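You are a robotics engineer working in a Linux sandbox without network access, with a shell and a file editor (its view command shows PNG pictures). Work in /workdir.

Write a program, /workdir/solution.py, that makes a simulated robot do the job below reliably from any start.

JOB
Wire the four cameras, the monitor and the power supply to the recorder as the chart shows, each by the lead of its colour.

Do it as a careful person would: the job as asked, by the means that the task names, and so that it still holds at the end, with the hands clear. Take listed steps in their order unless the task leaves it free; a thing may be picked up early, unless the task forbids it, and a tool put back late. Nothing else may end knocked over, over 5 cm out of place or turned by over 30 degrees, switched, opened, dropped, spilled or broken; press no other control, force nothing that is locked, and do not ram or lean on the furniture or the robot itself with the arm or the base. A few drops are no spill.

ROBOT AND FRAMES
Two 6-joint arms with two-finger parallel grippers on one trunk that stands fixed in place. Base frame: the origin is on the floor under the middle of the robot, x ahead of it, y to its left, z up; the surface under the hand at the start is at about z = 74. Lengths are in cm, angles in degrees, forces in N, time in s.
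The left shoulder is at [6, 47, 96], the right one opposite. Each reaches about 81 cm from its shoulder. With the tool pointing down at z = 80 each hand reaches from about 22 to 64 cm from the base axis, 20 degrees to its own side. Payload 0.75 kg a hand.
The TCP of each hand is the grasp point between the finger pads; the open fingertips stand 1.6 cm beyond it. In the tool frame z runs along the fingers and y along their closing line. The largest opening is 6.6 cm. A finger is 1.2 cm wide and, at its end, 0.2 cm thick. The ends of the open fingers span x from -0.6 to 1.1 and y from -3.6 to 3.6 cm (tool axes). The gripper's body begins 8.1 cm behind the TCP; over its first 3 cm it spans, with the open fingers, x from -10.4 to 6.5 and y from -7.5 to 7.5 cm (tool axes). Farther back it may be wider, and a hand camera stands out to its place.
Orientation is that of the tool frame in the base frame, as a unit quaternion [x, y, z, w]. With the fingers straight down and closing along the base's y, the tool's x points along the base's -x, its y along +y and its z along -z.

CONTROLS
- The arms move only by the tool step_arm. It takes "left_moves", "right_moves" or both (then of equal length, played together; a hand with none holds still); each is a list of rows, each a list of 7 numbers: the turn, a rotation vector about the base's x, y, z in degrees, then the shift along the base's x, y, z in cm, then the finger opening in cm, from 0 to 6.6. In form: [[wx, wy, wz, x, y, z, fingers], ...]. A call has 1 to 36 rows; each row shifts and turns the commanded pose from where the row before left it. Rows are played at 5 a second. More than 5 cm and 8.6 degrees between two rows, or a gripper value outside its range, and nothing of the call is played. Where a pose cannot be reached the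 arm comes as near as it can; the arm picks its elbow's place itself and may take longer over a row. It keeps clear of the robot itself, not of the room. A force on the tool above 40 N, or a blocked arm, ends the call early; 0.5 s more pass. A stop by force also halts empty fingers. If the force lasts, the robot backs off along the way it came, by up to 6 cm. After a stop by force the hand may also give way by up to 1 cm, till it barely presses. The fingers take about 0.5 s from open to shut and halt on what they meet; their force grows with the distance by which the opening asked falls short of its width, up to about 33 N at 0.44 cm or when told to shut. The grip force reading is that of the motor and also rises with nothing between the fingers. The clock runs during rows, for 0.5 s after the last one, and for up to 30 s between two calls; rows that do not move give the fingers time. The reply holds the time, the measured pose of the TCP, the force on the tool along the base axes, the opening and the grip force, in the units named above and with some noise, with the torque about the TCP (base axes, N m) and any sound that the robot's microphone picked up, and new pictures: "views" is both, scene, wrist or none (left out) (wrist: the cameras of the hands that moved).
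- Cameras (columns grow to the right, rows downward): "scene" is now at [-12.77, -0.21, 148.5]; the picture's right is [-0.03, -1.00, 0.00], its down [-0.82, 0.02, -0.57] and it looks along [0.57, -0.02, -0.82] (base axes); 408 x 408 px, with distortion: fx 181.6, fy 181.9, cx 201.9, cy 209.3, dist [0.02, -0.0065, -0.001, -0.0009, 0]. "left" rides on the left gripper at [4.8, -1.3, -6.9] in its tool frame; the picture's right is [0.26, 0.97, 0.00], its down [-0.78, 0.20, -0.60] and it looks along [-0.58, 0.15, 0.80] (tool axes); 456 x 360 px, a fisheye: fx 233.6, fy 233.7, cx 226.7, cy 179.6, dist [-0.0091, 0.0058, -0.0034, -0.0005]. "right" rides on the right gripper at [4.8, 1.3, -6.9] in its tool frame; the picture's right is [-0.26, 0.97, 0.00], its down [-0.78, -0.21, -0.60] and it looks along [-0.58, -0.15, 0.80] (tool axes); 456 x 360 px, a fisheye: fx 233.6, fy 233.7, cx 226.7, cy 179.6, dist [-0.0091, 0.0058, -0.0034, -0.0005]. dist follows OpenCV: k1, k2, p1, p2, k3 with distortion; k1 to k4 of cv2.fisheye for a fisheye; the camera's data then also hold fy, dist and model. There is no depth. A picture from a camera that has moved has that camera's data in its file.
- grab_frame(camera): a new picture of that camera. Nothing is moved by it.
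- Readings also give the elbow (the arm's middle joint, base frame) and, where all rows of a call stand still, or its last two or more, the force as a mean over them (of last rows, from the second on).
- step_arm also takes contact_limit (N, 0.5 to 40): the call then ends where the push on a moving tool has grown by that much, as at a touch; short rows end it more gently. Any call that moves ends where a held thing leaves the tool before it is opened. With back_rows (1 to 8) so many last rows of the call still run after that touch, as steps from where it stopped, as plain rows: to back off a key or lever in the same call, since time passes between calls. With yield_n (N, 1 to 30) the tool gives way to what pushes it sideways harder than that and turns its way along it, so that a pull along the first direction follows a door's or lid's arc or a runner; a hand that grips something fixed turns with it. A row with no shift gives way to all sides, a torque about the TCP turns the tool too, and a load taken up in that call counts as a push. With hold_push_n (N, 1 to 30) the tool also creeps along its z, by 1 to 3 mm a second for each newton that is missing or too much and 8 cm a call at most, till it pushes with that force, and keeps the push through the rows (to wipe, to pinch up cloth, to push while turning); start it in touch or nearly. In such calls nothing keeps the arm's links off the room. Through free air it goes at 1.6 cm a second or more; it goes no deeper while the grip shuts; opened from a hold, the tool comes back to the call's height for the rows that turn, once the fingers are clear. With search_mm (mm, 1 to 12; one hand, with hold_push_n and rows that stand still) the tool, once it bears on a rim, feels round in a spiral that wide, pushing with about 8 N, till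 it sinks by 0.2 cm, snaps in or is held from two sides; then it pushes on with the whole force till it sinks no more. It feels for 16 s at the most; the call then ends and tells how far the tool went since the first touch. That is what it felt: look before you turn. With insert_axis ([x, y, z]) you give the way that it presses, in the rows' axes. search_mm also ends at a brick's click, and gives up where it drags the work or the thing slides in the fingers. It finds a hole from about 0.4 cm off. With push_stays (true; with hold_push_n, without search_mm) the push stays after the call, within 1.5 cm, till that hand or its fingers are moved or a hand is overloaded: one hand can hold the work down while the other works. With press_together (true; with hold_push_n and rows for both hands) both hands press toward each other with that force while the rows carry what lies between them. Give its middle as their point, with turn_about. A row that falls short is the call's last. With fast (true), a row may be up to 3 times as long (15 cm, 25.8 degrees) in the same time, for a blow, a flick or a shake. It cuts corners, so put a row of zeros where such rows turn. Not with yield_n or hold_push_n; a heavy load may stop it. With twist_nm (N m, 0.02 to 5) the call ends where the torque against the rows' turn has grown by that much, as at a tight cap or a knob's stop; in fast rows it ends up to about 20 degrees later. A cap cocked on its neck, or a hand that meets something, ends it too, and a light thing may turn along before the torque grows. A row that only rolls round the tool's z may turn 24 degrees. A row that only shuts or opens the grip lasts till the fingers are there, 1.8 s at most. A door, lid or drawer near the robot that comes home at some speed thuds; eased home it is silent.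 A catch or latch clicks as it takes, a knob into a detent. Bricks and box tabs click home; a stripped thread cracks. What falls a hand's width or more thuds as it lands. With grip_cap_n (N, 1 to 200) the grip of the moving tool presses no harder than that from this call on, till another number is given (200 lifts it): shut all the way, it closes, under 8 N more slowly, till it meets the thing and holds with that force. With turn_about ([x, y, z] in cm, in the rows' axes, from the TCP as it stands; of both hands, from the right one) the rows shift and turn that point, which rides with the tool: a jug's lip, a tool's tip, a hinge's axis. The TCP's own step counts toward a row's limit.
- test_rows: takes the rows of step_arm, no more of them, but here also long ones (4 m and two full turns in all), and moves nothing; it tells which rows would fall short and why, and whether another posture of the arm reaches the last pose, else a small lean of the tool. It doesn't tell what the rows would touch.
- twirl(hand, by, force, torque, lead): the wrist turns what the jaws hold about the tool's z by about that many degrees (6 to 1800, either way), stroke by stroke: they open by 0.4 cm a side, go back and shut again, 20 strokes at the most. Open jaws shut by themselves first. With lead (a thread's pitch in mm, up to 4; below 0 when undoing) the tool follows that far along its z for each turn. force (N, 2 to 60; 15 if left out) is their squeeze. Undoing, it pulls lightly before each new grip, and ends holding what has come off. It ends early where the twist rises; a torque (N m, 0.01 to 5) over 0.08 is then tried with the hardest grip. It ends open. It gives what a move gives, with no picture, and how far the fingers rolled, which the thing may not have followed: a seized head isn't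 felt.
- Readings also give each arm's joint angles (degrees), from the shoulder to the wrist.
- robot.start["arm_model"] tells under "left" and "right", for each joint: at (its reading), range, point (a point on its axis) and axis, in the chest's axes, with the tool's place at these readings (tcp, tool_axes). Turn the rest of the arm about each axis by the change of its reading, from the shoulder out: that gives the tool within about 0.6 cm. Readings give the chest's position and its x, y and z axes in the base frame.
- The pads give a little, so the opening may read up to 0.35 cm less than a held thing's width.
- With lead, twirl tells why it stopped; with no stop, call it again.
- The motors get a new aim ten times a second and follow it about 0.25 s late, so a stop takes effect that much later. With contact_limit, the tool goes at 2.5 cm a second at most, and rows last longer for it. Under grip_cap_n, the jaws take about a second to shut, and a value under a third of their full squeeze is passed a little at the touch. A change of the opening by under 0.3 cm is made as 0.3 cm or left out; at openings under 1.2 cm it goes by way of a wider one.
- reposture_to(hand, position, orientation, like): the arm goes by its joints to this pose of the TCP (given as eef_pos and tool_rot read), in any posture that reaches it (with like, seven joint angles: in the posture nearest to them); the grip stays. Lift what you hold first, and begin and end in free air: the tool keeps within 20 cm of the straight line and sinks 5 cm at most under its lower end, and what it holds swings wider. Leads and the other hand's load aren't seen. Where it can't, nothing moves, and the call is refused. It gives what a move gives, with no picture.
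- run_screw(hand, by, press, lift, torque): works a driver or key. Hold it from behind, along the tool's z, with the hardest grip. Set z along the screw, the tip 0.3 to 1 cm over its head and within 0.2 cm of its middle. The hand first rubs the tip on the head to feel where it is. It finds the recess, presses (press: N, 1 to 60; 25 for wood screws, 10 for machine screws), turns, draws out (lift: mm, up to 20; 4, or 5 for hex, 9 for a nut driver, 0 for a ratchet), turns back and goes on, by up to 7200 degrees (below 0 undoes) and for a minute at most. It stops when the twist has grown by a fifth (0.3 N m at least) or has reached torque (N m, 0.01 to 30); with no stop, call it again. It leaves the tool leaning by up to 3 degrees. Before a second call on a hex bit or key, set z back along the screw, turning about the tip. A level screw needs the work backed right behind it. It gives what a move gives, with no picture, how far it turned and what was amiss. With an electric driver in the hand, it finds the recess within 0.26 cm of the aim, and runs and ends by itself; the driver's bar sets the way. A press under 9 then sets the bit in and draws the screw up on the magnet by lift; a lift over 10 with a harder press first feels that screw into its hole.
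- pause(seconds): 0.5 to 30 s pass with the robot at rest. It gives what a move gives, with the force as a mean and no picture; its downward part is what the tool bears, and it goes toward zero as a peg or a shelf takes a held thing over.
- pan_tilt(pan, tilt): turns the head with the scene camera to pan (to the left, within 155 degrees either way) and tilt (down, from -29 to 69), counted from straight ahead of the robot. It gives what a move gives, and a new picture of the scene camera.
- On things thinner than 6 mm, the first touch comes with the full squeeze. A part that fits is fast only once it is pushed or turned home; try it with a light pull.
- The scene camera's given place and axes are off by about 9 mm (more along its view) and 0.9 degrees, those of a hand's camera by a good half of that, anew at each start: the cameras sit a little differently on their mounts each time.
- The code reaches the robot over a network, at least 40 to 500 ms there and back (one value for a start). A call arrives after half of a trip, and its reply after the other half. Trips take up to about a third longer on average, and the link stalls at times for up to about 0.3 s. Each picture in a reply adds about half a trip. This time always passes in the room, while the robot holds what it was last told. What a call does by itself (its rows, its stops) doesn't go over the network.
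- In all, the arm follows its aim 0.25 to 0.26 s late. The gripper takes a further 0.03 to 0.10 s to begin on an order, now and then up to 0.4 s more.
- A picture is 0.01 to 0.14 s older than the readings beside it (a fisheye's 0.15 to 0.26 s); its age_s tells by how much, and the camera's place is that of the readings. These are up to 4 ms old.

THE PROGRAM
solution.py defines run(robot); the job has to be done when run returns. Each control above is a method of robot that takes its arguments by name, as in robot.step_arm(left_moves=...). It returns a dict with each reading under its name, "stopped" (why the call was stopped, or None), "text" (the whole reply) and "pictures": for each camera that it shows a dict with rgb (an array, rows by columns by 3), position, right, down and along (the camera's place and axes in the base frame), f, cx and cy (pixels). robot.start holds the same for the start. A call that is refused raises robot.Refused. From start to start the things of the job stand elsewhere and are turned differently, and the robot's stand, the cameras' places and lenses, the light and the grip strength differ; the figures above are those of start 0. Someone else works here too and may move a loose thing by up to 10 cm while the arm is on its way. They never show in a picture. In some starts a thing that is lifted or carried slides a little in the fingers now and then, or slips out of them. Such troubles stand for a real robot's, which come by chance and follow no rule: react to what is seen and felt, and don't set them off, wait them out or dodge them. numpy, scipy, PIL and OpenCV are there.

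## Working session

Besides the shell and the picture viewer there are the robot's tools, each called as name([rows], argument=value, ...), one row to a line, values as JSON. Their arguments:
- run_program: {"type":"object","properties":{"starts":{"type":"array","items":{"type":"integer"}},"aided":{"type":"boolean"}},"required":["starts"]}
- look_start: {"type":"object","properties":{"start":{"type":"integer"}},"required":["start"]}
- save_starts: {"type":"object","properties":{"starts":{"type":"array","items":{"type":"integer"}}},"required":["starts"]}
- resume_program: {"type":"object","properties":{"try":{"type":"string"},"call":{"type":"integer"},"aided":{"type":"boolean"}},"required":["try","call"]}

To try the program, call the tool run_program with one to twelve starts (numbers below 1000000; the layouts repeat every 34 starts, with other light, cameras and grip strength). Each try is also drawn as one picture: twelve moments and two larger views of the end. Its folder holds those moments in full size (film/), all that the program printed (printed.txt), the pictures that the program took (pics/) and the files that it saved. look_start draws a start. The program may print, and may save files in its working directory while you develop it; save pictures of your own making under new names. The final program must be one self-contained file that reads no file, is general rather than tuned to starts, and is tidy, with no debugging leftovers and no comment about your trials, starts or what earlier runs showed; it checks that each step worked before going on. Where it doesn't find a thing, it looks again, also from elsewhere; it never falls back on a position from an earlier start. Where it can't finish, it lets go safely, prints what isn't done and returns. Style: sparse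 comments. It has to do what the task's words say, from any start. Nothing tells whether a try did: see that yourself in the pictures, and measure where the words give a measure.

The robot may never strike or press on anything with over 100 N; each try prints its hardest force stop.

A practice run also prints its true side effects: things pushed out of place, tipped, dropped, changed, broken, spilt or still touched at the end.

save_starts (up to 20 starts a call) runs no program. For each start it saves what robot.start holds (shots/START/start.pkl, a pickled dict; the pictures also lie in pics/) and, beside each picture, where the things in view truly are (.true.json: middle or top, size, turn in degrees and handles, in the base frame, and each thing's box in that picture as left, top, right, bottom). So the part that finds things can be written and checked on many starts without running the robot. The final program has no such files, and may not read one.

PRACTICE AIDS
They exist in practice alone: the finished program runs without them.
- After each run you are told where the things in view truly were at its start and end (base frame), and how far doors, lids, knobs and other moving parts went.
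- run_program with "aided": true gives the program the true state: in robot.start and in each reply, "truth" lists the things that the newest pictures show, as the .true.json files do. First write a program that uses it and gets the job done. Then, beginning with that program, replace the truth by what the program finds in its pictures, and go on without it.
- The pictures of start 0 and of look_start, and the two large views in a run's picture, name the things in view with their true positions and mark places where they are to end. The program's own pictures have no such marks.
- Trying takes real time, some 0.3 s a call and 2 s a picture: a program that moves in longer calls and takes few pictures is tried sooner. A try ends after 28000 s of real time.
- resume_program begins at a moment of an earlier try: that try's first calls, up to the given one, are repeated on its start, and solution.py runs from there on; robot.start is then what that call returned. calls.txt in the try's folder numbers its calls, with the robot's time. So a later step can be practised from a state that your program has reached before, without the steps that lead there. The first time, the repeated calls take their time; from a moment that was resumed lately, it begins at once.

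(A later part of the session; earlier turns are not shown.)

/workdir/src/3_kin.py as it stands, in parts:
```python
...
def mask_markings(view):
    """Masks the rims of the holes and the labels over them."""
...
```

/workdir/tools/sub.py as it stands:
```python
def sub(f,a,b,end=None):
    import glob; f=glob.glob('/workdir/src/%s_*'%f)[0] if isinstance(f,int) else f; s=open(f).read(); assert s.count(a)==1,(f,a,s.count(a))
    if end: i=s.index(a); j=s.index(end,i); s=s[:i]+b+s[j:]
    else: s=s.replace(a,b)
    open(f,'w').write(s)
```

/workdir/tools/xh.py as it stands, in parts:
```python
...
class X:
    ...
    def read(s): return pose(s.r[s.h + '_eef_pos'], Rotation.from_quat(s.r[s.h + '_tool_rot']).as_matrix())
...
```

```bash
cd /workdir && cat src/6_plan.py src/2_model.py; cat build.sh tools/dbg.py tools/tr.sh
```

```text
# ---------------------------------------------------------------- planning grasps

DEVICES = [((0, -36, -1), (40, 36, DEVICE_TOP)), ((8.5, -27.5, 0), (40, -13, 12.7)), ((8.5, 13, 0), (40, 27.5, 12.7))]
PITCHES = (12, 20, 28, 35)
LEANS = (0, 6, -6, 12, -12, 19, -19, 26, -26, 33, -33)
CORD_LENGTH, CORD_WIDTH, NECK = 40, .55, -2.6


def port_pose(port, back=0.):
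    """Pose of a plug whose tip is that far before the port."""
    kind, y = PORTS[port]
    return pose((-SHAPES[kind].reach - back, y, PORT_Z))


def home_pose(port):
    return port_pose(port, -SHAPES[PORTS[port][0]].tip[0])


def clearance(T, opening, seated):
    """Least distance of a hand at T from the devices and the seated plugs, and of its body from the leads on the table."""
    body = mapped(T, BODY)
    P = np.vstack([mapped(T, finger_points(opening)), body])
    blocks = DEVICES + [((-4, PORTS[p][1] - .9, 0), (0, PORTS[p][1] + .9, PORT_Z + .6)) for p in seated]
    return min(body[:, 2].min() - 1.8, *(np.maximum(low - P, P - high).max(1).min() for low, high in blocks))


def levelled(T):
    """A loose plug's pose without its roll, and flat on the table unless it plainly lies on something."""
    yaw, rise, _ = angles(T)
    if T[2, 3] < .85 and abs(rise) < 8:
        return facing((*T[:2, 3], min(T[2, 3], .57) if T[2, 3] < .35 else .57), yaw)
    return facing((*T[:2, 3], max(T[2, 3], .57)), yaw, rise)


def rolled(T, colour):
    """How far a plug is rolled from lying flat; a small roll counts as none."""
    roll = wrap(angles(T)[2], 90 if KINDS[colour] == 'power' else 180)
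    return roll if abs(roll) > 9 else 0


class Grasp:
    """A way to take a thing that lies at G: lean tips the hand sideways, flip turns it about, slide moves it to the tip."""

    def __init__(self, arm, pitch, lean=0, flip=0, slide=0., width=1.3, gape=1.3):
        self.arm, self.pitch, self.lean, self.flip, self.slide = arm, pitch, lean, flip, slide
        self.width, self.opening = width, width + gape
        self.kind = (arm.name, pitch, flip)

    def tool(self, G, lean=None):
        lean = self.lean if lean is None else lean
        T = levelled(G) @ facing((self.slide, 0, 0), roll=lean) @ hand_pose((0, 0, 0), self.flip, self.pitch) @ pose((-.4, 0, -1.53))
        tips = mapped(T, finger_points(self.width)[::24])
        return shifted(T, (0, 0, max(tips[:, 2].mean() - .6 - abs(lean) / 150, -.1) - tips[:, 2].min()))

    def effort(self, G, seated, lean=None):
        T = self.tool(G, lean)
        if clearance(T, self.opening, seated) < .35:
            return np.inf
        low = self.arm.strain(T, self.opening)
        return low if low == np.inf else max(low, self.arm.strain(shifted(T, (0, 0, 6)))) / 2


def covered(clutter, G, xs, ys):
    """The share of a patch, given in the axes of G, that other leads cover."""
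    x, y = np.meshgrid(np.linspace(*xs, 8), np.linspace(*ys, 5))
    return float(plan_values(clutter, mapped(levelled(G), np.stack([x, y, 0 * x], -1))).mean())


def hindrance(clutter, G, slide, width, gape):
    """The cost of other leads lying where the fingers come down."""
    xs, near, far = (slide - .8, slide + .7), width / 2 + .15, (width + gape) / 2 + .2
    return 6 * (covered(clutter, G, xs, (near, far)) + covered(clutter, G, xs, (-far, -near)) + covered(clutter, G, xs, (-near, near)))


def cheapest(options, seated, limit):
    """Of (cost, grasp, pose) options the cheapest grasp and its pose, the arm's effort counted in; None above the limit."""
    best = None
    for cost, grasp, G in sorted(options, key=lambda option: option[0]):
        if cost < limit:
            cost += grasp.effort(G, seated)
            if cost < limit:
                limit, best = cost, (grasp, G)
    return best


class Planner:
    """Chooses grasps and places from what is known of the table."""

    def __init__(self, arms, wiring):
        self.arms, self.wiring, self.seated, self.strains = arms, wiring, set(), {}
        self.failed, self.failed_places = [], []
        self.plans = {colour: np.zeros(GRID.shape[:2], np.float32) for colour in wiring}

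    def clutter(self, colour):
        return np.max([plan for c, plan in self.plans.items() if c != colour], 0) * (GRID[..., 0] < -.8)

    def anchors(self, colour):
        return [port_pose(port)[:3, 3] for port in self.wiring[colour] if port in self.seated]

    def takers(self, port):
        """The arms and pitches that work at the port, with their cost."""
        if port not in self.strains:
            strain = lambda arm, pitch: max(arm.strain(Grasp(arm, pitch).tool(port_pose(port, back))) for back in (-1, 5))
            self.strains[port] = [(strain(*kind), *kind) for kind in itertools.product(self.arms, PITCHES)]
        limit = max(2.3, min(s[0] for s in self.strains[port]) + .5)
        return [(2 * strain + abs(pitch - 22) / 16, arm, pitch) for strain, arm, pitch in self.strains[port] if strain < limit]

    def direct(self, colour, G, port, limit=9):
        """A grasp with which the plug at G can go straight to the port, or None."""
        width, clutter, roll = SHAPES[KINDS[colour]].boot[1], self.clutter(colour), rolled(G, colour)
        leans = [lean for lean in LEANS if abs(lean - roll) <= 12 or abs(lean) == 33 and 0 < roll / lean - 1 < .7]
        options = []
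        for gape, slide in itertools.product((1.3, .8), (0, -.35, .25)):
            extra = hindrance(clutter, G, slide, width, gape) + abs(slide) + .3 * (1.3 - gape)
            for (cost, arm, pitch), lean in itertools.product(self.takers(port), leans):
                grasp = Grasp(arm, pitch, lean, 0, slide, width, gape)
                if pitch > 15 or slide < 0:
                    options.append((cost + extra + abs(lean - roll) / 10 + 1.5 * self.failed.count(grasp.kind), grasp, G))
        return (cheapest(options, self.seated, limit) or (None,))[0]

    def cord_hold(self, colour, G, roll, seen):
        """A grasp on the lead behind the plug at G, and the pose that it refers to; None if there is none."""
        clutter, anchors = self.clutter(colour), self.anchors(colour)
        away = lambda C: norm(C[:2, 3] - G[:2, 3])
        points = [C for C in cord_points(self.plans[colour]) if away(C) > 4 * seen and all(norm(C[:3, 3] - a) > 10 for a in anchors)]
        holds = [(G, NECK, 0.)] * seen + [(pose((*C[:2, 3], .3), C[:3, :3]), 0, .5 + away(C) / 4) for C in sorted(points, key=away)[:12]]
        options = []
        for (C, slide, cost), gape in itertools.product(holds, (1.5, .9)):
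            cost += hindrance(clutter, C, slide, CORD_WIDTH, gape) * 1.5 + .6 * (1.5 - gape)
            cost += 2 * sum(norm(C[:2, 3] - place) < 1.5 for place in self.failed_places)
            wanted = np.clip(roll / 2, -33, 33) * (C is G)
            cost += abs(roll) / 20 * (C is not G)
            for arm, pitch, flip, lean in itertools.product(self.arms, (5, 20), (0, 180), LEANS):
                grasp = Grasp(arm, pitch, lean, flip, slide, CORD_WIDTH, gape)
                backwards = -np.cos(np.radians(angles(C)[0] + flip))
                options.append((cost + abs(lean - wanted) / 15 + pitch / 60 + flip / 360 * (C is G) + max(0, backwards)
                                + self.failed.count(grasp.kind), grasp, C))
        return cheapest(options, self.seated, 20)

    def free_spots(self, colour, port, wish, yaws):
        """Clear places near the wish from which a plug can go straight to the port; best first."""
        clutter, anchors = self.clutter(colour), self.anchors(colour)
        spots = [facing((x, y, .57), yaw) for x in np.arange(-19, -6, 1.5) for y in range(-30, 31, 2) for yaw in yaws]
        spots = [S for S in spots if all(norm(S[:3, 3] - anchor) < CORD_LENGTH for anchor in anchors)]
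        spots.sort(key=lambda S: norm(S[:2, 3] - wish) + abs(wrap(angles(S)[0] - yaws[0])) / 6 + max(0, -14 - S[0, 3])
                   + 80 * covered(clutter, S, (-3, 2.8), (-1.6, 1.6)))
        takers = [Grasp(arm, pitch) for _, arm, pitch in self.takers(port)]
        for S in spots:
            flat = facing(S[:3, 3], np.clip(angles(S)[0], -100, 100))
            if any(clearance(g.tool(flat), 3, self.seated) > 1.5 and g.arm.strain(g.tool(flat)) < 1.3 for g in takers):
                yield S


# ---------------------------------------------------------------- shapes of the things

PORT_Z = 3.6
HOLES = {'network': (1.33, .94), 'video': (1.54, .59), 'power': (.62, .62)}
PORTS = {'monitor': ('video', 32.5), 'CAM A': ('network', 24.), 'CAM B': ('network', 16.5), 'VIDEO': ('video', 9.4),
         'CH 1': ('network', 5.4), 'CH 2': ('network', 1.8), 'CH 3': ('network', -1.8), 'CH 4': ('network', -5.4),
         '48 V': ('power', -9.4), 'CAM C': ('network', -16.5), 'CAM D': ('network', -24.), 'supply': ('power', -32.5)}
TABLE_FRONT, TABLE_SIDE, DEVICE_TOP = -27.9, 38.8, 6.27
CHART = facing((32.3, -.8, 15.82), rise=-20)
SWATCH_MIX = ((.33, .33, .33), (-.6, 0, 1.2), (.8, .6, -.8), (-.8, .7, .7), (1.1, -.8, .3))


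def bench_edges():
    rows = []
    for kind, y in PORTS.values():
        if kind == 'power':
            a = np.arange(10) * np.pi / 5
            n = np.c_[0 * a, np.cos(a), np.sin(a)]
            rows.append(np.c_[(0, y, PORT_Z) + HOLES[kind][0] / 2 * n, np.cross((1, 0, 0), n), n, np.tile(GREY, (10, 1))])
        else:
            rows.append(outline(y, PORT_Z, *HOLES[kind], 1, 4, 3 if kind == 'network' else 2))
    rows += [outline(0, 3.515, 23.05, 5.06, -1, 24, 6), outline(32.5, 3.515, 6.41, 5.06, -1, 8, 6)]
    for y, w, count in ((0, 23, 24), (32.3, 6.6, 8), (-32.3, 6.6, 8)):
        rows.append(edge((0, y - w / 2, 0), (0, y + w / 2, 0), (0, 0, -1), count))
    for y in (24, 16.5, -16.5, -24):
        rows.append(edge((0, y - 3, DEVICE_TOP), (0, y + 3, DEVICE_TOP), (0, 0, 1), 7))
    for i, mix in enumerate(SWATCH_MIX):
        rows.append(carried(CHART, outline(0, 3.6 * i, 16.32, 2.42, 1, 6, 2, mix)))
    for s in (-1, 1):
        rows.append(edge((TABLE_FRONT, s * TABLE_SIDE, 0), (0, s * TABLE_SIDE, 0), (0, -s, 0), 16))
    rows.append(edge((TABLE_FRONT, -TABLE_SIDE, 0), (TABLE_FRONT, TABLE_SIDE, 0), (1, 0, 0), 36))
    rows.append(edge((16.7, -11, 6.2), (16.7, 11, 6.2), (1, 0, 0), 12))
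    return np.vstack(rows)


def finger_edges(width):
    a, b = (.88, -.02, 1.53), (-.09, -.02, 1.53)
    E = np.vstack([edge(b, (-1.73, .43, -3.06), (-1, -1, 0), 24, .035), edge(a, b, (0, 0, 1), 5, .2),
                   edge((.88, .2, 1.53), (1.61, 1.67, -2), (0, 1, 0), 20, .05)])
    E[:, 1] += width / 2
    return np.vstack([E, carried(np.diag([1., -1, 1, 1]), E)])


def solid(corners, count=6):
    """Points on all lines between the corners of a convex body."""
    corners = np.array(corners, float)
    s = np.linspace(0, 1, count)[:, None]
    return np.unique(np.vstack([a + s * (b - a) for a, b in itertools.combinations(corners, 2)]).round(3), axis=0)


BENCH = bench_edges()
# Convex pieces of the finger on the tool's +y side, measured from its pad.
FINGER = [solid([(.88, 0, 1.53), (-.09, 0, 1.53), (.88, .22, 1.53), (-.09, .22, 1.53),
                 (2, .55, -3.9), (-2.06, .52, -4), (2, 2.5, -3.9), (-2.06, 2.5, -4)]),
          solid([(x, y, z) for x in (-2.3, 2.1) for y in (.55, 3.7) for z in (-3.6, -6.5)])]
# The whole hand, roughly: a finger's two outer edges, the rails with the camera, and the box round the body.
WEDGE = np.vstack([np.linspace(tip, root, 24) for tip, root in
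                   (((.88, .25, 1.53), (2.9, 4.25, -8.1)), ((-.09, .25, 1.53), (-3.5, 4.25, -8.1)))])
RAILS = np.vstack([solid(list(itertools.product(*spans)), 5) for spans in
                   (((-3, 3), (-7.5, 7.5), (-8.1, -11.1)), ((3, 6.5), (-3.5, 3.5), (-7, -11.1)))])
BODY = solid(list(itertools.product((-10.4, 6.5), (-7.5, 7.5), (-8.1, -11.1))), 4)


def finger_points(opening):
    P = WEDGE + (0, opening / 2, 0)
    return np.vstack([P, P * (1, -1, 1)])
#!/bin/sh
cd /workdir; if [ "$1" = final ]; then cat src/[1-9]*.py > solution.py; else cat src/[1-9]*.py tools/dbg.py $1 > solution.py; fi; python3 -m py_compile solution.py


import pickle, time, traceback, zlib
np.set_printoptions(precision=2, suppress=True, linewidth=190)
LOG = []; CALLS = []; TXT = []; SPY = None
def say(*a): TXT.append('%3d %4.0f ' % (SPY.n, SPY.t) + ' '.join(str(x) for x in a))
class Spy:
    def __init__(s, robot): s.r = robot; s.start = robot.start; s.Refused = robot.Refused; s.n = 0; s.t = 0; s.last = robot.start; s.truth = robot.start.get('truth'); CALLS.append(('start', {}, robot.start))
    def __getattr__(s, name):
        def call(**kw):
            rep = getattr(s.r, name)(**kw); s.n += 1; s.last = rep; s.t = rep.get('t', s.t)
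            CALLS.append((name, kw, {k: v for k, v in rep.items() if k != 'pictures'}))
            t = [l for l in rep['text'].split('\n') if l.startswith(('heard', 'the right tool', 'the left tool'))]
            if rep.get('stopped') or t: say('   .', ' | '.join(t), (rep.get('stopped') or '')[:110])
            if rep.get('truth'): s.truth = rep['truth']
            return rep
        return call
def f6(T): return np.r_[T[:3, 3], angles(T)]
def fmt(x):
    if isinstance(x, np.ndarray) and x.shape == (4, 4): return '[%.2f %.2f %.2f | %.0f %.0f %.0f]' % tuple(f6(x))
    if isinstance(x, Grasp): return '<%s p%d l%d f%d s%.1f o%.1f>' % (x.arm.name, x.pitch, x.lean, x.flip, x.slide, x.opening)
    if isinstance(x, set) or callable(x): return ''
    if isinstance(x, Held): return 'held %.2f' % x.width
    if isinstance(x, (tuple, list)): return '(' + ' '.join(map(fmt, x)) + ')'
    if isinstance(x, np.ndarray) and x.size > 8: return '..'
    if isinstance(x, float): return '%.2f' % x
    if isinstance(x, Arm): return x.name
    return str(x)
def trace(cls, name, after=None):
    f = getattr(cls, name)
    def g(s, *a, **k):
        try: r = f(s, *a, **k)
        except Trouble as e:
            if not getattr(e, 'said', 0): say('!!', name, fmt(a), e); e.said = 1
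            raise
        say(name, fmt(a), '->', after(s, r, *a) if after else fmt(r)); return r
    setattr(cls, name, g)
_look = Arm.look
def look(s, view=None):
    v = _look(s, view); d = {k: x for k, x in v.__dict__.items() if k != 'tints'}; d['rgb'] = d['rgb'].astype(np.uint8); d['clear'] = d['clear'].astype(np.uint8); d['table'] = s.table
    v.no = len(LOG); LOG.append(dict(view=d, n=SPY.n, hand=s.name, fits=[], q=s.q, read=s.read, width=s.width, mount=s.mount, truth=SPY.truth, bench=s.rig.calibration.parts('left')[0]))
    say('  view', v.no, s.name, fmt(s.tool @ DOWN), 'edges', v.edges, 'bias', s.bias); return v
Arm.look = look
_best = best_sighting
def note_fit(view, colour, guess, sd, s, more=''):
    LOG[view.no]['fits'].append((colour, guess, sd, s.T, s.score))
    tr = ''
    c = [t for t in (SPY.truth or []) if colour in t['name'] and 'plug' in t['name']]
    if c:
        B = inv(LOG[-1]['bench']); t = min(c, key=lambda t: norm(mapped(B, t['centre']) - s.T[:3, 3])); tr = 'true %s %d %d' % (mapped(B, t['centre']).round(1), wrap(t['yaw'] + 90), t['tilt'] - 90)
    say('    fit v%d' % view.no, colour, fmt(s.T), 'score %.2f (m %.2f f %.2f s %.2f sh %.2f sur %.0f)' % (s.score, s.match, s.filled, s.spilt, s.shown, s.surprise), more, tr)
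def best_sighting(view, colour, guesses, sd):
    s = _best(view, colour, guesses, sd); note_fit(view, colour, guesses[0], sd, s); return s
for _n in ('find', 'pick', 'lay', 'plug_in', 'shift', 'inspect'): trace(Job, _n)
trace(Job, 'take', lambda s, r, g, *a: '%s width %.2f tool %s' % (fmt(r), g.arm.width, fmt(g.arm.tool @ inv(g.tool(r)) @ levelled(r))))
for _n in ('direct', 'cord_hold'): trace(Planner, _n)
trace(Held, 'fit_for', lambda s, r, *a: '%s tip %s rel %s' % (r, mapped(inv(s.H), (.4, 0, 1.53)), angles(inv(s.H) @ DOWN).round()))
TIME_LIMIT = 1250
trace(Job, 'survey', lambda s, r, *a: '')
_gs = gripped_sighting
def gripped_sighting(view, colour, P):
    s, shows = _gs(view, colour, P); note_fit(view, colour, P, 'held', s, 'shows %.1f' % shows); return s, shows
WAY = []; _steer = Held.steer
def steer(s, route):
    try: _steer(s, route)
    finally: y = min((p[1] for p in PORTS.values()), key=lambda y: abs(y - s.tip[1])); WAY.append('%.2f %.2f %.2f' % tuple(s.tip - (0, y, PORT_Z)) + (' <%.0f %.0f %.0f>' % tuple(angles(s.pose)) if abs(angles(s.pose)).max() > 1.5 else '') + ('!' if SPY.last['stopped'] else ''))
Held.steer = steer
def way(s, r, *a):
    t = '%s %s' % (r, ' | '.join(WAY)); WAY.clear(); return t
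for _n in ('enter', 'push_home'): trace(Held, _n, way)
CKS = []; _advance = Job.advance
def advance(s, colour, port, misses):
    c = s.rig.calibration
    CKS.append((SPY.n, zlib.compress(pickle.dumps(dict(cal=(c.first_guess, c.state, c.cov), arms=[{k: v for k, v in a.__dict__.items() if k != 'rig'} for a in s.rig.arms], time=s.rig.time,
        plans={k: (v * 255).astype(np.uint8) for k, v in s.plans.items()}, seated=s.seated, doubtful=s.doubtful, expected=s.expected, order=s.order, active=s.active.name, colour=colour, port=port,
        S0={k: CALLS[0][2][k] for k in ('arm_model', 'chest position', 'chest axes')})))))
    say('== advance', colour, port, misses); return _advance(s, colour, port, misses)
Job.advance = advance
_print = print
def print(*a): say('PRINT', *a)
_job = Job.__init__
def jobinit(s, *a, **k):
    global JOB; JOB = s; _job(s, *a, **k)
Job.__init__ = jobinit
_run = run
def run(robot):
    global SPY; SPY = Spy(robot); t0 = time.process_time()
    try: _run(SPY)
    except Exception: say(traceback.format_exc()); _print(traceback.format_exc()[-400:])
    finally:
        _print('seated', len(JOB.seated), 'missing', sorted(set(PORTS) - set(JOB.seated)), 'troubles', sum('!!' in l for l in TXT), 'shifts', sum(' shift (' in l for l in TXT), 'cpu %.0f' % (time.process_time() - t0))
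        pickle.dump(CKS, open('cks.pkl', 'wb')); pickle.dump(LOG, open('log.pkl', 'wb')); pickle.dump(CALLS, open('calls.pkl', 'wb')); open('trace.txt', 'w').write('\n'.join(TXT) + '\n')
#!/bin/sh
# compact trace: tr.sh RUN [from call] [to call] [width]
awk -v a=${2:-0} -v b=${3:-9999} '$1+0>=a && $1+0<=b && $1+0>0' runs/$1/trace.txt | grep -v -E 'PRINT|  view |went since' | sed -E 's/ -?0 -?0\]/]/g; s/ 0\.57 \|/|/g; s/the commanded pose is now.*//; s/ q \[.*//; s/stopped in row//; s/the force on the tool/F/; s/ +/ /g; s/score //; s/ sh 1.00//; s/\(\w+ \[[^]]*\] ([^)]*)\) ->/(\1) ->/' | cut -c1-${4:-160}
```

```bash
cd /workdir && cat src/1_geo.py src/3_kin.py
```

```text
"""Wires the cameras, the monitor and the supply to the recorder.

Lengths are in cm and angles in degrees. Poses are 4x4 matrices in the bench frame: its origin lies on
the table under the middle of the recorder's face, x points into the devices, y to the left, z up.
"""
import itertools

import cv2
import numpy as np
from numpy.linalg import inv, norm
from scipy.spatial.transform import Rotation

RNG = np.random.default_rng(0)
GREY = (1 / 3, 1 / 3, 1 / 3)


# ---------------------------------------------------------------- geometry

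def turn(w):
    return cv2.Rodrigues(np.radians(np.array(w, float)))[0]


def pose(p=(0, 0, 0), R=np.eye(3)):
    T = np.eye(4)
    T[:3, :3], T[:3, 3] = R, p
    return T


def facing(p=(0, 0, 0), yaw=0., rise=0., roll=0.):
    """Pose whose x axis points along yaw and rises by rise."""
    return pose(p, turn((0, 0, yaw)) @ turn((0, -rise, 0)) @ turn((roll, 0, 0)))


def angles(T):
    yaw, dip, roll = Rotation.from_matrix(T[:3, :3]).as_euler('ZYX', degrees=True)
    return np.array([yaw, -dip, roll])


def nudged(T, x):
    return pose(T[:3, 3] + x[:3], turn(x[3:]) @ T[:3, :3])


def shifted(T, d):
    return pose(T[:3, 3] + d, T[:3, :3])


def gap(A, B):
    """The nudge that takes A to B."""
    w = Rotation.from_matrix(B[:3, :3] @ A[:3, :3].T).as_rotvec(degrees=True)
    return np.r_[B[:3, 3] - A[:3, 3], w]


def mapped(T, P):
    return np.asarray(P, float) @ T[:3, :3].T + T[:3, 3]


def ramp(v, low, high):
    return np.clip((v - low) / (high - low), 0, 1)


def wrap(a, period=360):
    return (a + period / 2) % period - period / 2


def slopes(f, x, h=1e-3):
    f0 = f(x)
    return np.stack([(f(x + d) - f0) / h for d in np.eye(len(x)) * h], -1)


def sample(img, uv):
    flat = uv.reshape(-1, 2).astype(np.float32)
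    grid = np.r_[flat, np.zeros((1024 - len(flat) % 1024, 2), np.float32)].reshape(-1, 1024, 2)
    out = cv2.remap(img, grid, None, cv2.INTER_LINEAR, borderMode=cv2.BORDER_CONSTANT)
    return out.reshape((-1,) + img.shape[2:])[:len(flat)].reshape(uv.shape[:-1] + img.shape[2:])


class View:
    """A picture with its lens, its pose T and a mask of the pixels that show the scene."""

    def __init__(self, pic):
        self.rgb = pic['rgb'].astype(np.float32)
        u, _, vt = np.linalg.svd(np.array([pic['right'], pic['down'], pic['along']], float).T)
        self.stated = self.T = pose(pic['position'], u @ vt)
        self.f, self.c = np.array([pic['f'], pic['fy']]), np.array([pic['cx'], pic['cy']])
        self.k, self.fisheye = np.array(pic['dist'], float), pic['model'] == 'fisheye'
        h, w = self.rgb.shape[:2]
        y, x = np.mgrid[:h, :w]
        inside = (x > 1) & (y > 1) & (x < w - 2) & (y < h - 2)
        if self.fisheye:
            inside &= np.hypot(x - self.c[0], y - self.c[1]) < 1.02 * self.f[0]
        self.clear = inside.astype(np.float32)

    def pixels(self, Q):
        k = self.k
        if self.fisheye:
            r = np.hypot(Q[..., 0], Q[..., 1]) + 1e-12
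            a = np.minimum(np.arctan2(r, Q[..., 2]), 1.6)
            a2 = a * a
            m = Q[..., :2] * (a * (1 + a2 * (k[0] + a2 * (k[1] + a2 * (k[2] + a2 * k[3])))) / r)[..., None]
        else:
            x, y = (np.clip(Q[..., i] / np.maximum(Q[..., 2], 1e-6), -2, 2) for i in (0, 1))
            r2 = x * x + y * y
            g = 1 + r2 * (k[0] + r2 * (k[1] + r2 * k[4]))
            m = np.stack([x * g + 2 * k[2] * x * y + k[3] * (r2 + 2 * x * x),
                          y * g + k[2] * (r2 + 2 * y * y) + 2 * k[3] * x * y], -1)
        return m * self.f + self.c

    def project(self, P):
        return self.pixels(mapped(inv(self.T), P))

    def blank(self, P, margin=2):
        """Masks the outline of the points P (camera frame)."""
        hull = cv2.convexHull(np.round(self.pixels(P) * 8).astype(np.int32))
        cv2.fillConvexPoly(self.clear, hull, 0, shift=3)
        if margin:
            cv2.polylines(self.clear, [hull], True, 0, 2 * margin, shift=3)


# ---------------------------------------------------------------- fitting edge models to pictures
# An edge model has a row per sample: point, tangent, normal, and the mix of colours that rises along the normal.

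def edge(a, b, normal, count, trim=.08, mix=GREY):
    a, b = np.array(a, float), np.array(b, float)
    s = np.linspace(trim, 1 - trim, count)
    return np.c_[a + s[:, None] * (b - a), np.tile(np.r_[(b - a) / norm(b - a), normal, mix], (count, 1))]


def outline(y, z, w, h, sign, across, up, mix=GREY):
    """Edges of a rectangle in the plane x = 0; sign is 1 where it is darker than its ground."""
    rows = []
    for s in (-1, 1):
        rows.append(edge((0, y - w / 2, z + s * h / 2), (0, y + w / 2, z + s * h / 2), (0, 0, s * sign), across, .12, mix))
        rows.append(edge((0, y + s * w / 2, z - h / 2), (0, y + s * w / 2, z + h / 2), (0, s * sign, 0), up, .25, mix))
    return np.vstack(rows)


def carried(T, E):
    R = T[:3, :3].T
    return np.c_[mapped(T, E[:, :3]), E[:, 3:6] @ R, E[:, 6:9] @ R, E[:, 9:]]


def traces(view, E):
    """Pixels, tangents and normals in the picture of edges given in the camera frame."""
    uv = view.pixels(E[:, :3])
    t = view.pixels(E[:, :3] + .01 * E[:, 3:6]) - uv
    t /= norm(t, axis=1, keepdims=True) + 1e-12
    n = t[:, ::-1] * [1, -1]
    side = ((view.pixels(E[:, :3] + .01 * E[:, 6:9]) - uv) * n).sum(1)
    return uv, t, n * np.where(side < 0, -1, 1)[:, None]


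def gradients(view, blur):
    """Picture gradients along columns and rows, per colour, with their size saturated."""
    soft = cv2.GaussianBlur(np.log(view.rgb + 14), (0, 0), blur)
    G = np.dstack([cv2.Sobel(soft, -1, 1, 0), cv2.Sobel(soft, -1, 0, 1)]) * blur / 8
    return G * view.clear[..., None] / np.sqrt((G ** 2).sum(2, keepdims=True) / 3 + .05 ** 2)


def search(view, P, weights, features, to_camera, cov, count, power):
    """Random search for the nudge, within cov, that lays the points P on the features that their weights ask for."""
    best = np.zeros((1, len(cov)))
    keep = sample(view.clear, view.pixels(mapped(to_camera(best[0]), P))) > .5
    if keep.sum() < 12:
        return best[0]
    P, weights = P[keep], weights[keep].astype(np.float32)
    root, info = np.linalg.cholesky(cov), inv(cov)
    place = lambda x: view.pixels(mapped(to_camera(x), P))
    spread = np.median(norm(slopes(place, best[0]) @ root, axis=(1, 2)))
    while True:
        F, J = features(float(np.clip(spread / 4, 1, 4))), slopes(place, best[0])
        steps = RNG.normal(size=(count, len(cov))) @ root.T * spread / np.median(norm(J @ root, axis=(1, 2)))
        X = np.r_[best, best[RNG.integers(len(best), size=count)] + steps]
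        U = place(best[0]) + np.tensordot(X - best[0], J, (1, 2))
        match = sum(np.einsum('ijk,jk->ij', sample(F[..., k:k + 3].copy(), U), weights[:, k:k + 3]) for k in (0, 3))
        score = (np.clip(match, 0, 1) ** power).sum(1) - .5 * ((X @ info) * X).sum(1)
        best = X[np.argsort(-score)[:20]]
        if spread < 1.2:
            return best[0]
        spread /= 2


def peaks(strength, offsets, reach):
    """For each profile the offset of its best peak, near ones preferred, and whether it has one."""
    mid = strength[:, 1:-1]
    top = (mid >= strength[:, 2:]) & (mid > strength[:, :-2]) & (mid > 1)
    score = np.where(top, np.minimum(mid, 5) * np.exp(-.5 * (offsets[1:-1] / reach) ** 2), 0)
    i, j = np.arange(len(mid)), score.argmax(1) + 1
    a, b, c = strength[i, j - 1], strength[i, j], strength[i, j + 1]
    return offsets[j] + .25 * (a - c) / np.minimum(a - 2 * b + c, -1e-6), score.max(1) > 0


def profiles(img, uv, t, n, offsets):
    U = uv[:, None, None] + offsets[None, :, None, None] * n[:, None, None] + np.array([-1, 0, 1])[:, None] * t[:, None, None]
    return sample(img, U).mean(2)


def brightness_steps(view, E, uv, t, n, reach):
    s = np.arange(-reach - 1.5, reach + 1.51, .5)
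    p = profiles(view.rgb, uv, t, n, s).mean(2)
    rise = p[:, 3:] + p[:, 2:-1] - p[:, 1:-2] - p[:, :-3]
    level = (p[:, 3:] + p[:, :-3]) / 2 + 12
    shift, found = peaks(rise / level.mean(1, keepdims=True) / .12, s[:-3] + .75, reach)
    return shift, found & (profiles(view.clear, uv, t, n, s).min(1) > .9)


def refine(view, model, to_camera, x, cov, steps=brightness_steps, reaches=(3, 2, 1.5, 1.5), noise=.7):
    """Robust least squares on sub-pixel edges. Gives the nudge, its covariance, and which samples agree and show."""
    info = inv(cov)
    for reach in reaches:
        E = model(x) if callable(model) else model
        uv, t, n = traces(view, carried(to_camera(x), E))
        shift, found = steps(view, E, uv, t, n, reach)
        miss = lambda z: ((view.pixels(mapped(to_camera(z), E[:, :3])) - uv) * n).sum(1) - shift
        for _ in range(3):
            e, J = miss(x), slopes(miss, x)
            w = found / (1 + (e / (.3 * reach)) ** 2) / noise ** 2
            H = J.T @ (J * w[:, None]) + info
            x = x - np.linalg.solve(H, J.T @ (w * e) + info @ x)
    return x, inv(H), found & (abs(miss(x)) < 1), sample(view.clear, uv) > .9


def align(view, E, to_camera, cov, count=2500):
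    """Finds edges whose contrast is known."""
    n = traces(view, carried(to_camera(np.zeros(6)), E))[2]
    weights = (n[:, :, None] * E[:, None, 9:]).reshape(-1, 6)
    x = search(view, E[:, :3], weights, lambda blur: gradients(view, blur), to_camera, cov, count, 3)
    return refine(view, E, to_camera, x, cov)


# ---------------------------------------------------------------- kinematics and calibration

HANDS = ('left', 'right')
DOWN = pose(R=np.diag([-1., 1, -1]))


class Chain:
    """An arm's six joints, in the base frame."""

    def __init__(self, start, hand):
        model = start['arm_model'][hand]
        chest = pose(start['chest position'], np.array(start['chest axes'], float).T)
        self.used = [i for i, axis in enumerate(model['axis']) if any(axis)]
        self.at, self.range, axes, points = (np.array(model[k], float)[self.used] for k in ('at', 'range', 'axis', 'point'))
        self.axes = axes / norm(axes, axis=1, keepdims=True) @ chest[:3, :3].T
        self.points = mapped(chest, points)
        u, _, vt = np.linalg.svd(np.array(model['tool_axes'], float).T)
        self.tool = chest @ pose(model['tcp'], u @ vt)

    def forward(self, q, jacobian=False):
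        R, p, axes, points = np.eye(3), np.zeros(3), [], []
        for angle, axis, point in zip(q - self.at, self.axes, self.points):
            axes.append(R @ axis)
            points.append(R @ point + p)
            step = turn(axis * angle)
            R, p = R @ step, p + R @ (point - step @ point)
        T = pose(p, R) @ self.tool
        if not jacobian:
            return T
        return T, np.c_[np.cross(axes, T[:3, 3] - np.array(points)) * np.pi / 180, axes].T

    def solve(self, target, q):
        """Joint angles near q for the target, or None."""
        scale = np.array([1, 1, 1, .3, .3, .3])
        for _ in range(40):
            T, J = self.forward(q, True)
            e, J = gap(T, target) * scale, J * scale[:, None]
            if norm(e) < .004:
                return q
            step = J.T @ np.linalg.solve(J @ J.T + 2e-5 * np.eye(6), e)
            q = q + step * min(1, 25 / abs(step).max())
        return None


class Calibration:
    """Kalman filter for the bench's pose in the base frame and for the offsets of both arms' joints."""

    JOINT_SD = (2, 1.5, 1.5, 3.5, 3, 3.5)
    LOOSE = np.diag(np.array([.12, .12, .12, .35, .35, .35]) ** 2)

    def __init__(self, start, bench):
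        self.chains = {hand: Chain(start, hand) for hand in HANDS}
        self.first_guess = bench
        self.state = np.zeros(18)
        self.cov = np.diag(np.r_[1.5, 1.5, .4, .2, .2, 1, self.JOINT_SD, self.JOINT_SD] ** 2)

    def parts(self, hand, state=None):
        state = self.state if state is None else state
        return nudged(self.first_guess, state[:6]), state[6:].reshape(2, 6)[HANDS.index(hand)]

    def tool(self, hand, q, read, state=None):
        """True pose of the tool on the bench, from the joint and pose readings."""
        bench, offsets = self.parts(hand, state)
        chain = self.chains[hand]
        return inv(bench) @ chain.forward(q + offsets) @ inv(chain.forward(q)) @ read

    def joints(self, hand, T, q):
        """Joint readings near q that bring the tool to T on the bench, or None."""
        bench, offsets = self.parts(hand)
        q = self.chains[hand].solve(bench @ T, q + offsets)
        return None if q is None else q - offsets

    def fit(self, view, hand, q, read, mount):
        """Places a hand's view by the bench's edges and learns from it. Gives the tool's pose and the edges found."""
        guess = self.tool(hand, q, read)
        J = slopes(lambda s: gap(guess, self.tool(hand, q, read, s)), self.state)
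        prior = J @ self.cov @ J.T + self.LOOSE
        to_camera = lambda x: inv(nudged(guess, x) @ mount)
        sight = (guess @ mount)[:3, 3] - BENCH[:, :3]
        edges = BENCH[(BENCH[:, 0] < 0) | (-sight[:, 0] > .25 * norm(sight, axis=1))]
        x, cov, agree, shown = align(view, edges, to_camera, prior)
        info, unsure = inv(prior), np.trace(prior[3:, 3:]) > 4
        needed = max(70, .65 * shown.sum(), min(120, .82 * shown.sum())) if unsure else max(25, .45 * shown.sum())
        if agree.sum() < needed or x @ info @ x > 30:
            return guess, 0
        gain = self.cov @ J.T @ info
        self.state = self.state + gain @ x
        self.cov = self.cov - gain @ (prior - cov) @ gain.T
        return nudged(guess, x), int(agree.sum())


def find_mount(views, stated):
    """The camera's true pose on the tool, from the fingers' edges in (view, opening) pairs; None if they don't fit."""
    prior = np.diag(np.array([.45, .35, .45, .35, .35, .35]) ** 2)
    to_camera = lambda x: inv(nudged(stated, x))
    fits = []
    for view, width in views:
        E = finger_edges(width)
        x, cov, agree, _ = align(view, E, to_camera, prior, 4000)
        fits.append((agree.sum(), x, inv(cov)))
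    most, best, _ = max(fits, key=lambda f: f[0])
    fits = [f for f in fits if norm(f[1][:3] - best[:3]) < .3]
    H = sum(f[2] for f in fits) - (len(fits) - 1) * inv(prior)
    return nudged(stated, np.linalg.solve(H, sum(f[2] @ f[1] for f in fits))) if most >= 45 else None


def mask_fingers(view, mount, width):
    for piece, side in itertools.product(FINGER, (1, -1)):
        view.blank(mapped(inv(mount), (piece + (0, width / 2, 0)) * (1, side, 1)))


def mask_markings(view):
    """Masks the rims of the holes and the labels over them."""
    for kind, y in PORTS.values():
        w, h = HOLES[kind]
        rim = view.project(np.array([(0, y + s * w / 2, PORT_Z + t * h / 2) for s, t in ((-1, -1), (-1, 1), (1, 1), (1, -1))]))
        cv2.polylines(view.clear, [np.round(rim * 8).astype(np.int32)], True, 0, 5, shift=3)
        view.blank(mapped(inv(view.T), list(itertools.product([0], (y - 1.7, y + 1.7), (4.8, 5.6)))), 1)


def find_bench(view):
    """Rough pose of the bench from the head's picture, by the coloured bars of the chart; None if it isn't there."""
    tint = view.rgb / (view.rgb.sum(2, keepdims=True) + 30)
    tint = tint - tint.mean(2, keepdims=True)
    x, y = np.meshgrid(np.arange(30, 70, .5), np.arange(-30, 30, .5))
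    origins = np.stack([x, y, np.full_like(x, 74)], -1).reshape(-1, 1, 3)
    bars = np.array([[(0, s, 3.6 * i) for s in (-7.4, -6.5, -5.6, 5.6, 6.5, 7.4)] for i in range(1, 5)])
    beyond = bars[:, [0, -1]] * (1, 9.1 / 7.4, 1)
    colour = lambda P: norm(sample(tint, view.project(origins + mapped(CHART, P.reshape(-1, 3)))), axis=2)
    score = np.minimum(colour(bars), .15).reshape(len(origins), 4, -1).mean(2).min(1) - colour(beyond).mean(1)
    if score.max() < .02:
        return None
    guess = pose(origins[score.argmax(), 0])
    prior = np.diag(np.array([2, 1, 1, .7, .7, 1]) ** 2)
    to_camera = lambda z: inv(view.T) @ nudged(guess, z)
    z, _, agree, _ = align(view, BENCH, to_camera, prior)
    return facing(guess[:3, 3] + (z[0], z[1], 0), z[5] / 2) if agree.sum() > 100 else None
```

```bash
cd /workdir && python3 - <<'E'
exec(open('tools/sub.py').read())
sub(7, "        mask_markings(view)\n", "")
s=open('src/3_kin.py').read()
a=s.index('def mask_markings'); b=s.index('def find_bench')
open('src/3_kin.py','w').write(s[:a]+s[b:])
E
./build.sh && grep -c mask_markings solution.py
```

```text
0
```

run_program(starts=[6,4,13,0,7,31], aided=true)

```text
start 6: the program ran to its end; ended at 1043 s after 524 calls; force stops 3, the hardest at 54 N; side effects: none; picture: runs/033_start6/film.png
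truly, at the start (base frame, cm): green network lead middle [22.0, -4.8, 74.3]; green network plug middle [19.7, 17.3, 74.6], turned 6.0 degrees; green network plug middle [24.4, -26.9, 74.6], turned -174.0 degrees; white video lead middle [25.1, 4.5, 74.3]; white video plug middle [25.1, 26.5, 74.6], turned 0.0 degrees; white video plug middle [25.1, -17.6, 74.6], turned 180.0 degrees; red network lead middle [28.8, -1.2, 74.3]; red network plug middle [28.9, 21.1, 74.6], turned 0.0 degrees; red network plug middle [28.6, -23.4, 74.6], turned 180.0 degrees; blue network lead middle [36.7, -7.3, 74.3]; blue network plug middle [30.9, 14.2, 74.6], turned 11.0 degrees; blue network plug middle [42.7, -28.7, 74.6], turned -167.0 degrees; black power lead middle [34.5, -12.7, 74.4]; black power plug middle [34.7, 9.3, 74.7], turned -5.0 degrees; black power plug middle [37.0, -34.5, 74.6], turned -172.0 degrees; yellow network lead middle [35.8, 5.8, 74.5]
truly, at the end (base frame, cm): green network lead middle [32.2, 10.0, 76.1]; green network plug middle [43.7, 15.0, 77.8], turned -91.0 degrees; green network plug middle [43.6, 3.8, 77.9], turned -88.0 degrees; white video lead middle [33.3, 19.5, 75.9]; white video plug middle [43.5, 30.9, 77.7], turned -87.0 degrees; white video plug middle [43.5, 7.9, 77.8], turned -91.0 degrees; red network lead middle [33.3, 11.0, 75.8]; red network plug middle [43.7, 22.4, 77.8], turned -89.0 degrees; red network plug middle [43.7, 0.3, 77.8], turned -89.0 degrees; blue network lead middle [35.6, -17.2, 76.8]; blue network plug middle [43.7, -3.3, 77.8], turned -91.0 degrees; blue network plug middle [43.6, -25.6, 77.8], turned -87.0 degrees; black power lead middle [33.8, -24.5, 77.3]; black power plug middle [43.5, -11.0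, 77.8], turned -88.0 degrees; black power plug middle [43.5, -34.0, 77.8], turned -89.0 degrees; yellow network lead middle [32.2, -12.5, 75.8]
seated 12 missing [] troubles 10 shifts 8 cpu 121

start 4: the program ran to its end; ended at 1177 s after 625 calls; force stops 7, the hardest at 49 N; side effects: none; picture: runs/033_start4/film.png
truly, at the start (base frame, cm): green network lead middle [25.6, -9.2, 74.3]; green network plug middle [25.8, 13.1, 74.6], turned 0.0 degrees; green network plug middle [25.5, -31.4, 74.6], turned -179.0 degrees; white video lead middle [31.0, 2.6, 74.6]; white video plug middle [30.4, 24.5, 74.6], turned 7.0 degrees; white video plug middle [29.9, -19.3, 74.7], turned 180.0 degrees; red network lead middle [30.6, -4.5, 74.5]; red network plug middle [33.4, 17.5, 74.8], turned 86.0 degrees; red network plug middle [26.6, -26.4, 74.7], turned 78.0 degrees; blue network lead middle [36.0, -15.9, 74.3]; blue network plug middle [35.5, 6.3, 74.6], turned 1.0 degrees; blue network plug middle [36.6, -38.2, 74.6], turned -179.0 degrees; black power lead middle [45.6, -13.6, 74.3]; black power plug middle [45.2, 8.4, 74.6], turned 1.0 degrees; black power plug middle [46.1, -35.7, 74.6], turned -179.0 degrees; yellow network lead middle [40.1, 0.2, 74.3]
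truly, at the end (base frame, cm): green network lead middle [37.2, 4.9, 76.0]; green network plug middle [48.7, 10.0, 77.8], turned -91.0 degrees; green network plug middle [48.7, -1.2, 77.9], turned -88.0 degrees; white video lead middle [39.0, 15.9, 76.0]; white video plug middle [48.5, 26.0, 77.8], turned -90.0 degrees; white video plug middle [48.5, 3.0, 77.8], turned -94.0 degrees; red network lead middle [41.2, 9.2, 76.1]; red network plug middle [48.7, 17.5, 77.8], turned -92.0 degrees; red network plug middle [48.6, -4.7, 77.7], turned -90.0 degrees; blue network lead middle [38.0, -18.9, 76.3]; blue network plug middle [48.7, -8.3, 77.8], turned 91.0 degrees; blue network plug middle [48.7, -30.5, 77.8], turned 89.0 degrees; black power lead middle [38.0, -27.7, 76.4]; black power plug middle [48.5, -15.9, 77.8], turned -89.0 degrees; black power plug middle [48.5, -39.0, 77.7], turned -91.0 degrees; yellow network lead middle [37.7, -16.5, 75.9]
seated 12 missing [] troubles 11 shifts 11 cpu 133

start 13: the program ran to its end; ended at 674 s after 390 calls; force stops 9, the hardest at 53 N; side effects: none; picture: runs/033_start13/film.png
truly, at the start (base frame, cm): green network lead middle [22.5, 6.5, 74.3]; green network plug middle [21.4, 28.8, 74.6], turned 3.0 degrees; green network plug middle [23.9, -15.7, 74.6], turned -176.0 degrees; white video lead middle [26.6, 17.3, 74.4]; white video plug middle [27.4, 39.3, 74.6], turned -5.0 degrees; white video plug middle [29.5, -4.4, 74.7], turned -163.0 degrees; red network lead middle [27.3, 6.5, 74.3]; red network plug middle [27.4, 28.7, 74.6], turned 0.0 degrees; red network plug middle [27.1, -15.8, 74.6], turned 180.0 degrees; blue network lead middle [31.7, 5.7, 74.3]; blue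 network plug middle [32.1, 27.9, 74.6], turned -1.0 degrees; blue network plug middle [31.4, -16.6, 74.6], turned 179.0 degrees; black power lead middle [33.7, -3.7, 74.3]; black power plug middle [33.9, 18.3, 74.6], turned -1.0 degrees; black power plug middle [33.5, -25.8, 74.6], turned 179.0 degrees; yellow network lead middle [36.1, 16.0, 74.3]
truly, at the end (base frame, cm): green network lead middle [32.2, 20.3, 76.1]; green network plug middle [43.7, 25.0, 77.8], turned -91.0 degrees; green network plug middle [43.7, 13.9, 77.9], turned -90.0 degrees; white video lead middle [33.3, 29.7, 76.0]; white video plug middle [43.5, 41.0, 77.8], turned -90.0 degrees; white video plug middle [43.5, 18.0, 77.7], turned -92.0 degrees; red network lead middle [33.3, 21.1, 75.9]; red network plug middle [43.7, 32.5, 77.8], turned -90.0 degrees; red network plug middle [43.7, 10.3, 77.8], turned -90.0 degrees; blue network lead middle [33.2, -4.7, 75.8]; blue network plug middle [43.7, 6.7, 77.8], turned -90.0 degrees; blue network plug middle [43.7, -15.5, 77.8], turned -90.0 degrees; black power lead middle [33.2, -12.9, 76.1]; black power plug middle [43.6, -0.9, 77.8], turned -90.0 degrees; black power plug middle [43.5, -24.0, 77.7], turned -90.0 degrees; yellow network lead middle [32.1, -1.6, 75.8]
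seated 12 missing [] troubles 5 shifts 2 cpu 58

start 0: the program ran to its end; ended at 793 s after 396 calls; force stops 3, the hardest at 40 N; side effects: none; picture: runs/033_start0/film.png
truly, at the start (base frame, cm): green network lead middle [26.2, -1.2, 74.3]; green network plug middle [25.8, 21.1, 74.6], turned 1.0 degrees; green network plug middle [26.5, -23.4, 74.6], turned -179.0 degrees; white video lead middle [30.1, -0.5, 74.3]; white video plug middle [30.1, 21.6, 74.6], turned 0.0 degrees; white video plug middle [30.1, -22.6, 74.6], turned 180.0 degrees; red network lead middle [42.4, 1.0, 74.4]; red network plug middle [37.2, 22.6, 74.6], turned 12.0 degrees; red network plug middle [48.6, -20.3, 74.7], turned -161.0 degrees; blue network lead middle [42.8, -18.9, 74.5]; blue network plug middle [36.1, 2.3, 74.6], turned 19.0 degrees; blue network plug middle [48.2, -40.5, 74.6], turned -169.0 degrees; black power lead middle [42.4, -11.6, 74.5]; black power plug middle [48.6, 9.4, 74.7], turned -23.0 degrees; black power plug middle [40.6, -33.3, 74.6], turned -179.0 degrees; yellow network lead middle [46.5, -5.8, 74.3]
truly, at the end (base frame, cm): green network lead middle [37.2, 5.3, 76.0]; green network plug middle [48.7, 10.1, 77.8], turned -92.0 degrees; green network plug middle [48.7, -1.1, 77.9], turned -90.0 degrees; white video lead middle [38.4, 14.6, 75.8]; white video plug middle [48.5, 26.0, 77.8], turned -90.0 degrees; white video plug middle [48.5, 2.9, 77.8], turned -91.0 degrees; red network lead middle [38.7, 4.7, 75.9]; red network plug middle [48.7, 17.5, 77.8], turned -89.0 degrees; blue network lead middle [39.3, -16.5, 76.8]; blue network plug middle [48.7, -30.5, 77.8], turned -91.0 degrees; black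 power lead middle [38.5, -26.4, 76.3]; black power plug middle [48.5, -38.9, 77.7], turned -92.0 degrees; yellow network lead middle [39.2, -12.9, 76.0]; speed dome box middle [38.3, 57.3, 72.0], turned -93.0 degrees
seated 12 missing [] troubles 1 shifts 4 cpu 102

start 7: the program ran to its end; ended at 886 s after 504 calls; force stops 2, the hardest at 40 N; side effects: none; picture: runs/033_start7/film.png
truly, at the start (base frame, cm): green network lead middle [20.3, 1.4, 74.3]; green network plug middle [20.8, 23.7, 74.6], turned -1.0 degrees; green network plug middle [19.8, -20.8, 74.6], turned 179.0 degrees; white video lead middle [25.7, 8.5, 74.3]; white video plug middle [25.7, 30.5, 74.6], turned 0.0 degrees; white video plug middle [25.5, -13.6, 74.6], turned 180.0 degrees; red network lead middle [39.4, 9.9, 74.3]; red network plug middle [35.7, 31.9, 74.6], turned 10.0 degrees; red network plug middle [43.1, -12.0, 74.6], turned -170.0 degrees; blue network lead middle [29.3, 1.1, 74.3]; blue network plug middle [28.1, 23.3, 74.6], turned 3.0 degrees; blue network plug middle [30.5, -21.1, 74.6], turned -177.0 degrees; black power lead middle [39.2, -9.2, 74.4]; black power plug middle [32.8, 11.8, 74.7], turned 24.0 degrees; black power plug middle [43.7, -30.8, 74.6], turned -169.0 degrees; yellow network lead middle [36.8, 0.7, 74.3]
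truly, at the end (base frame, cm): green network lead middle [32.1, 10.0, 76.0]; green network plug middle [43.7, 15.0, 77.8], turned -92.0 degrees; green network plug middle [43.4, 3.8, 77.9], turned -87.0 degrees; white video lead middle [33.4, 19.8, 75.7]; white video plug middle [43.5, 31.0, 77.8], turned -90.0 degrees; white video plug middle [43.5, 7.9, 77.7], turned -91.0 degrees; red network lead middle [36.1, 7.2, 76.6]; red network plug middle [43.7, 22.5, 77.8], turned -89.0 degrees; red network plug middle [43.6, 0.3, 77.7], turned -90.0 degrees; blue network lead middle [33.1, -14.8, 76.2]; blue network plug middle [43.7, -3.3, 77.8], turned -89.0 degrees; blue network plug middle [43.7, -25.5, 77.8], turned -90.0 degrees; black power lead middle [33.1, -22.8, 76.2]; black power plug middle [43.5, -11.0, 77.7], turned -89.0 degrees; black power plug middle [43.6, -34.0, 77.8], turned -90.0 degrees; yellow network lead middle [32.8, -9.7, 75.8]
seated 12 missing [] troubles 1 shifts 5 cpu 67

start 31: the program ran to its end; ended at 1320 s after 635 calls; force stops 5, the hardest at 56 N; side effects: kit lead white b on the floor; picture: runs/033_start31/film.png
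truly, at the start (base frame, cm): green network lead middle [26.2, 6.8, 74.3]; green network plug middle [26.8, 29.0, 74.6], turned -2.0 degrees; green network plug middle [25.8, -15.5, 74.6], turned 179.0 degrees; white video lead middle [27.2, 20.2, 74.8]; white video plug middle [32.3, 41.5, 74.6], turned -14.0 degrees; white video plug middle [20.2, 0.2, 72.3], turned 153.0 degrees; red network lead middle [33.6, 10.2, 74.3]; red network plug middle [39.2, 31.6, 74.6], turned -23.0 degrees; red network plug middle [30.2, -11.8, 74.6], turned 170.0 degrees; blue network lead middle [48.6, 5.3, 74.4]; blue network plug middle [45.8, 27.3, 74.7], turned 12.0 degrees; blue network plug middle [48.7, -16.9, 74.6], turned 175.0 degrees; black power lead middle [47.1, 15.1, 74.3]; black power plug middle [45.8, 37.1, 74.6], turned 6.0 degrees; black power plug middle [46.3, -7.0, 74.6], turned 174.0 degrees; yellow network lead middle [36.4, 25.3, 74.5]
truly, at the end (base frame, cm): green network lead middle [25.9, 6.8, 74.3]; green network plug middle [25.4, 29.0, 74.6], turned 2.0 degrees; green network plug middle [25.8, -15.5, 74.6], turned 179.0 degrees; white video lead middle [8.8, 28.7, 3.0]; white video plug middle [17.8, 47.9, 0.6], turned -13.0 degrees; red network lead middle [38.2, 26.3, 76.1]; red network plug middle [48.7, 37.5, 77.8], turned -89.0 degrees; red network plug middle [48.7, 15.4, 77.8], turned -92.0 degrees; blue network lead middle [39.1, -0.4, 75.8]; blue network plug middle [48.7, 11.7, 77.8], turned -90.0 degrees; blue network plug middle [48.7, -10.5, 77.8], turned -91.0 degrees; black power lead middle [38.4, -8.3, 76.0]; black power plug middle [48.5, 4.1, 77.8], turned -90.0 degrees; black power plug middle [48.5, -19.0, 77.7],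 turned -89.0 degrees; yellow network lead middle [37.3, 4.3, 76.0]; yellow network plug middle [48.7, 8.1, 77.8], turned -92.0 degrees
seated 8 missing ['CAM B', 'CH 1', 'VIDEO', 'monitor'] troubles 19 shifts 18 cpu 183
```

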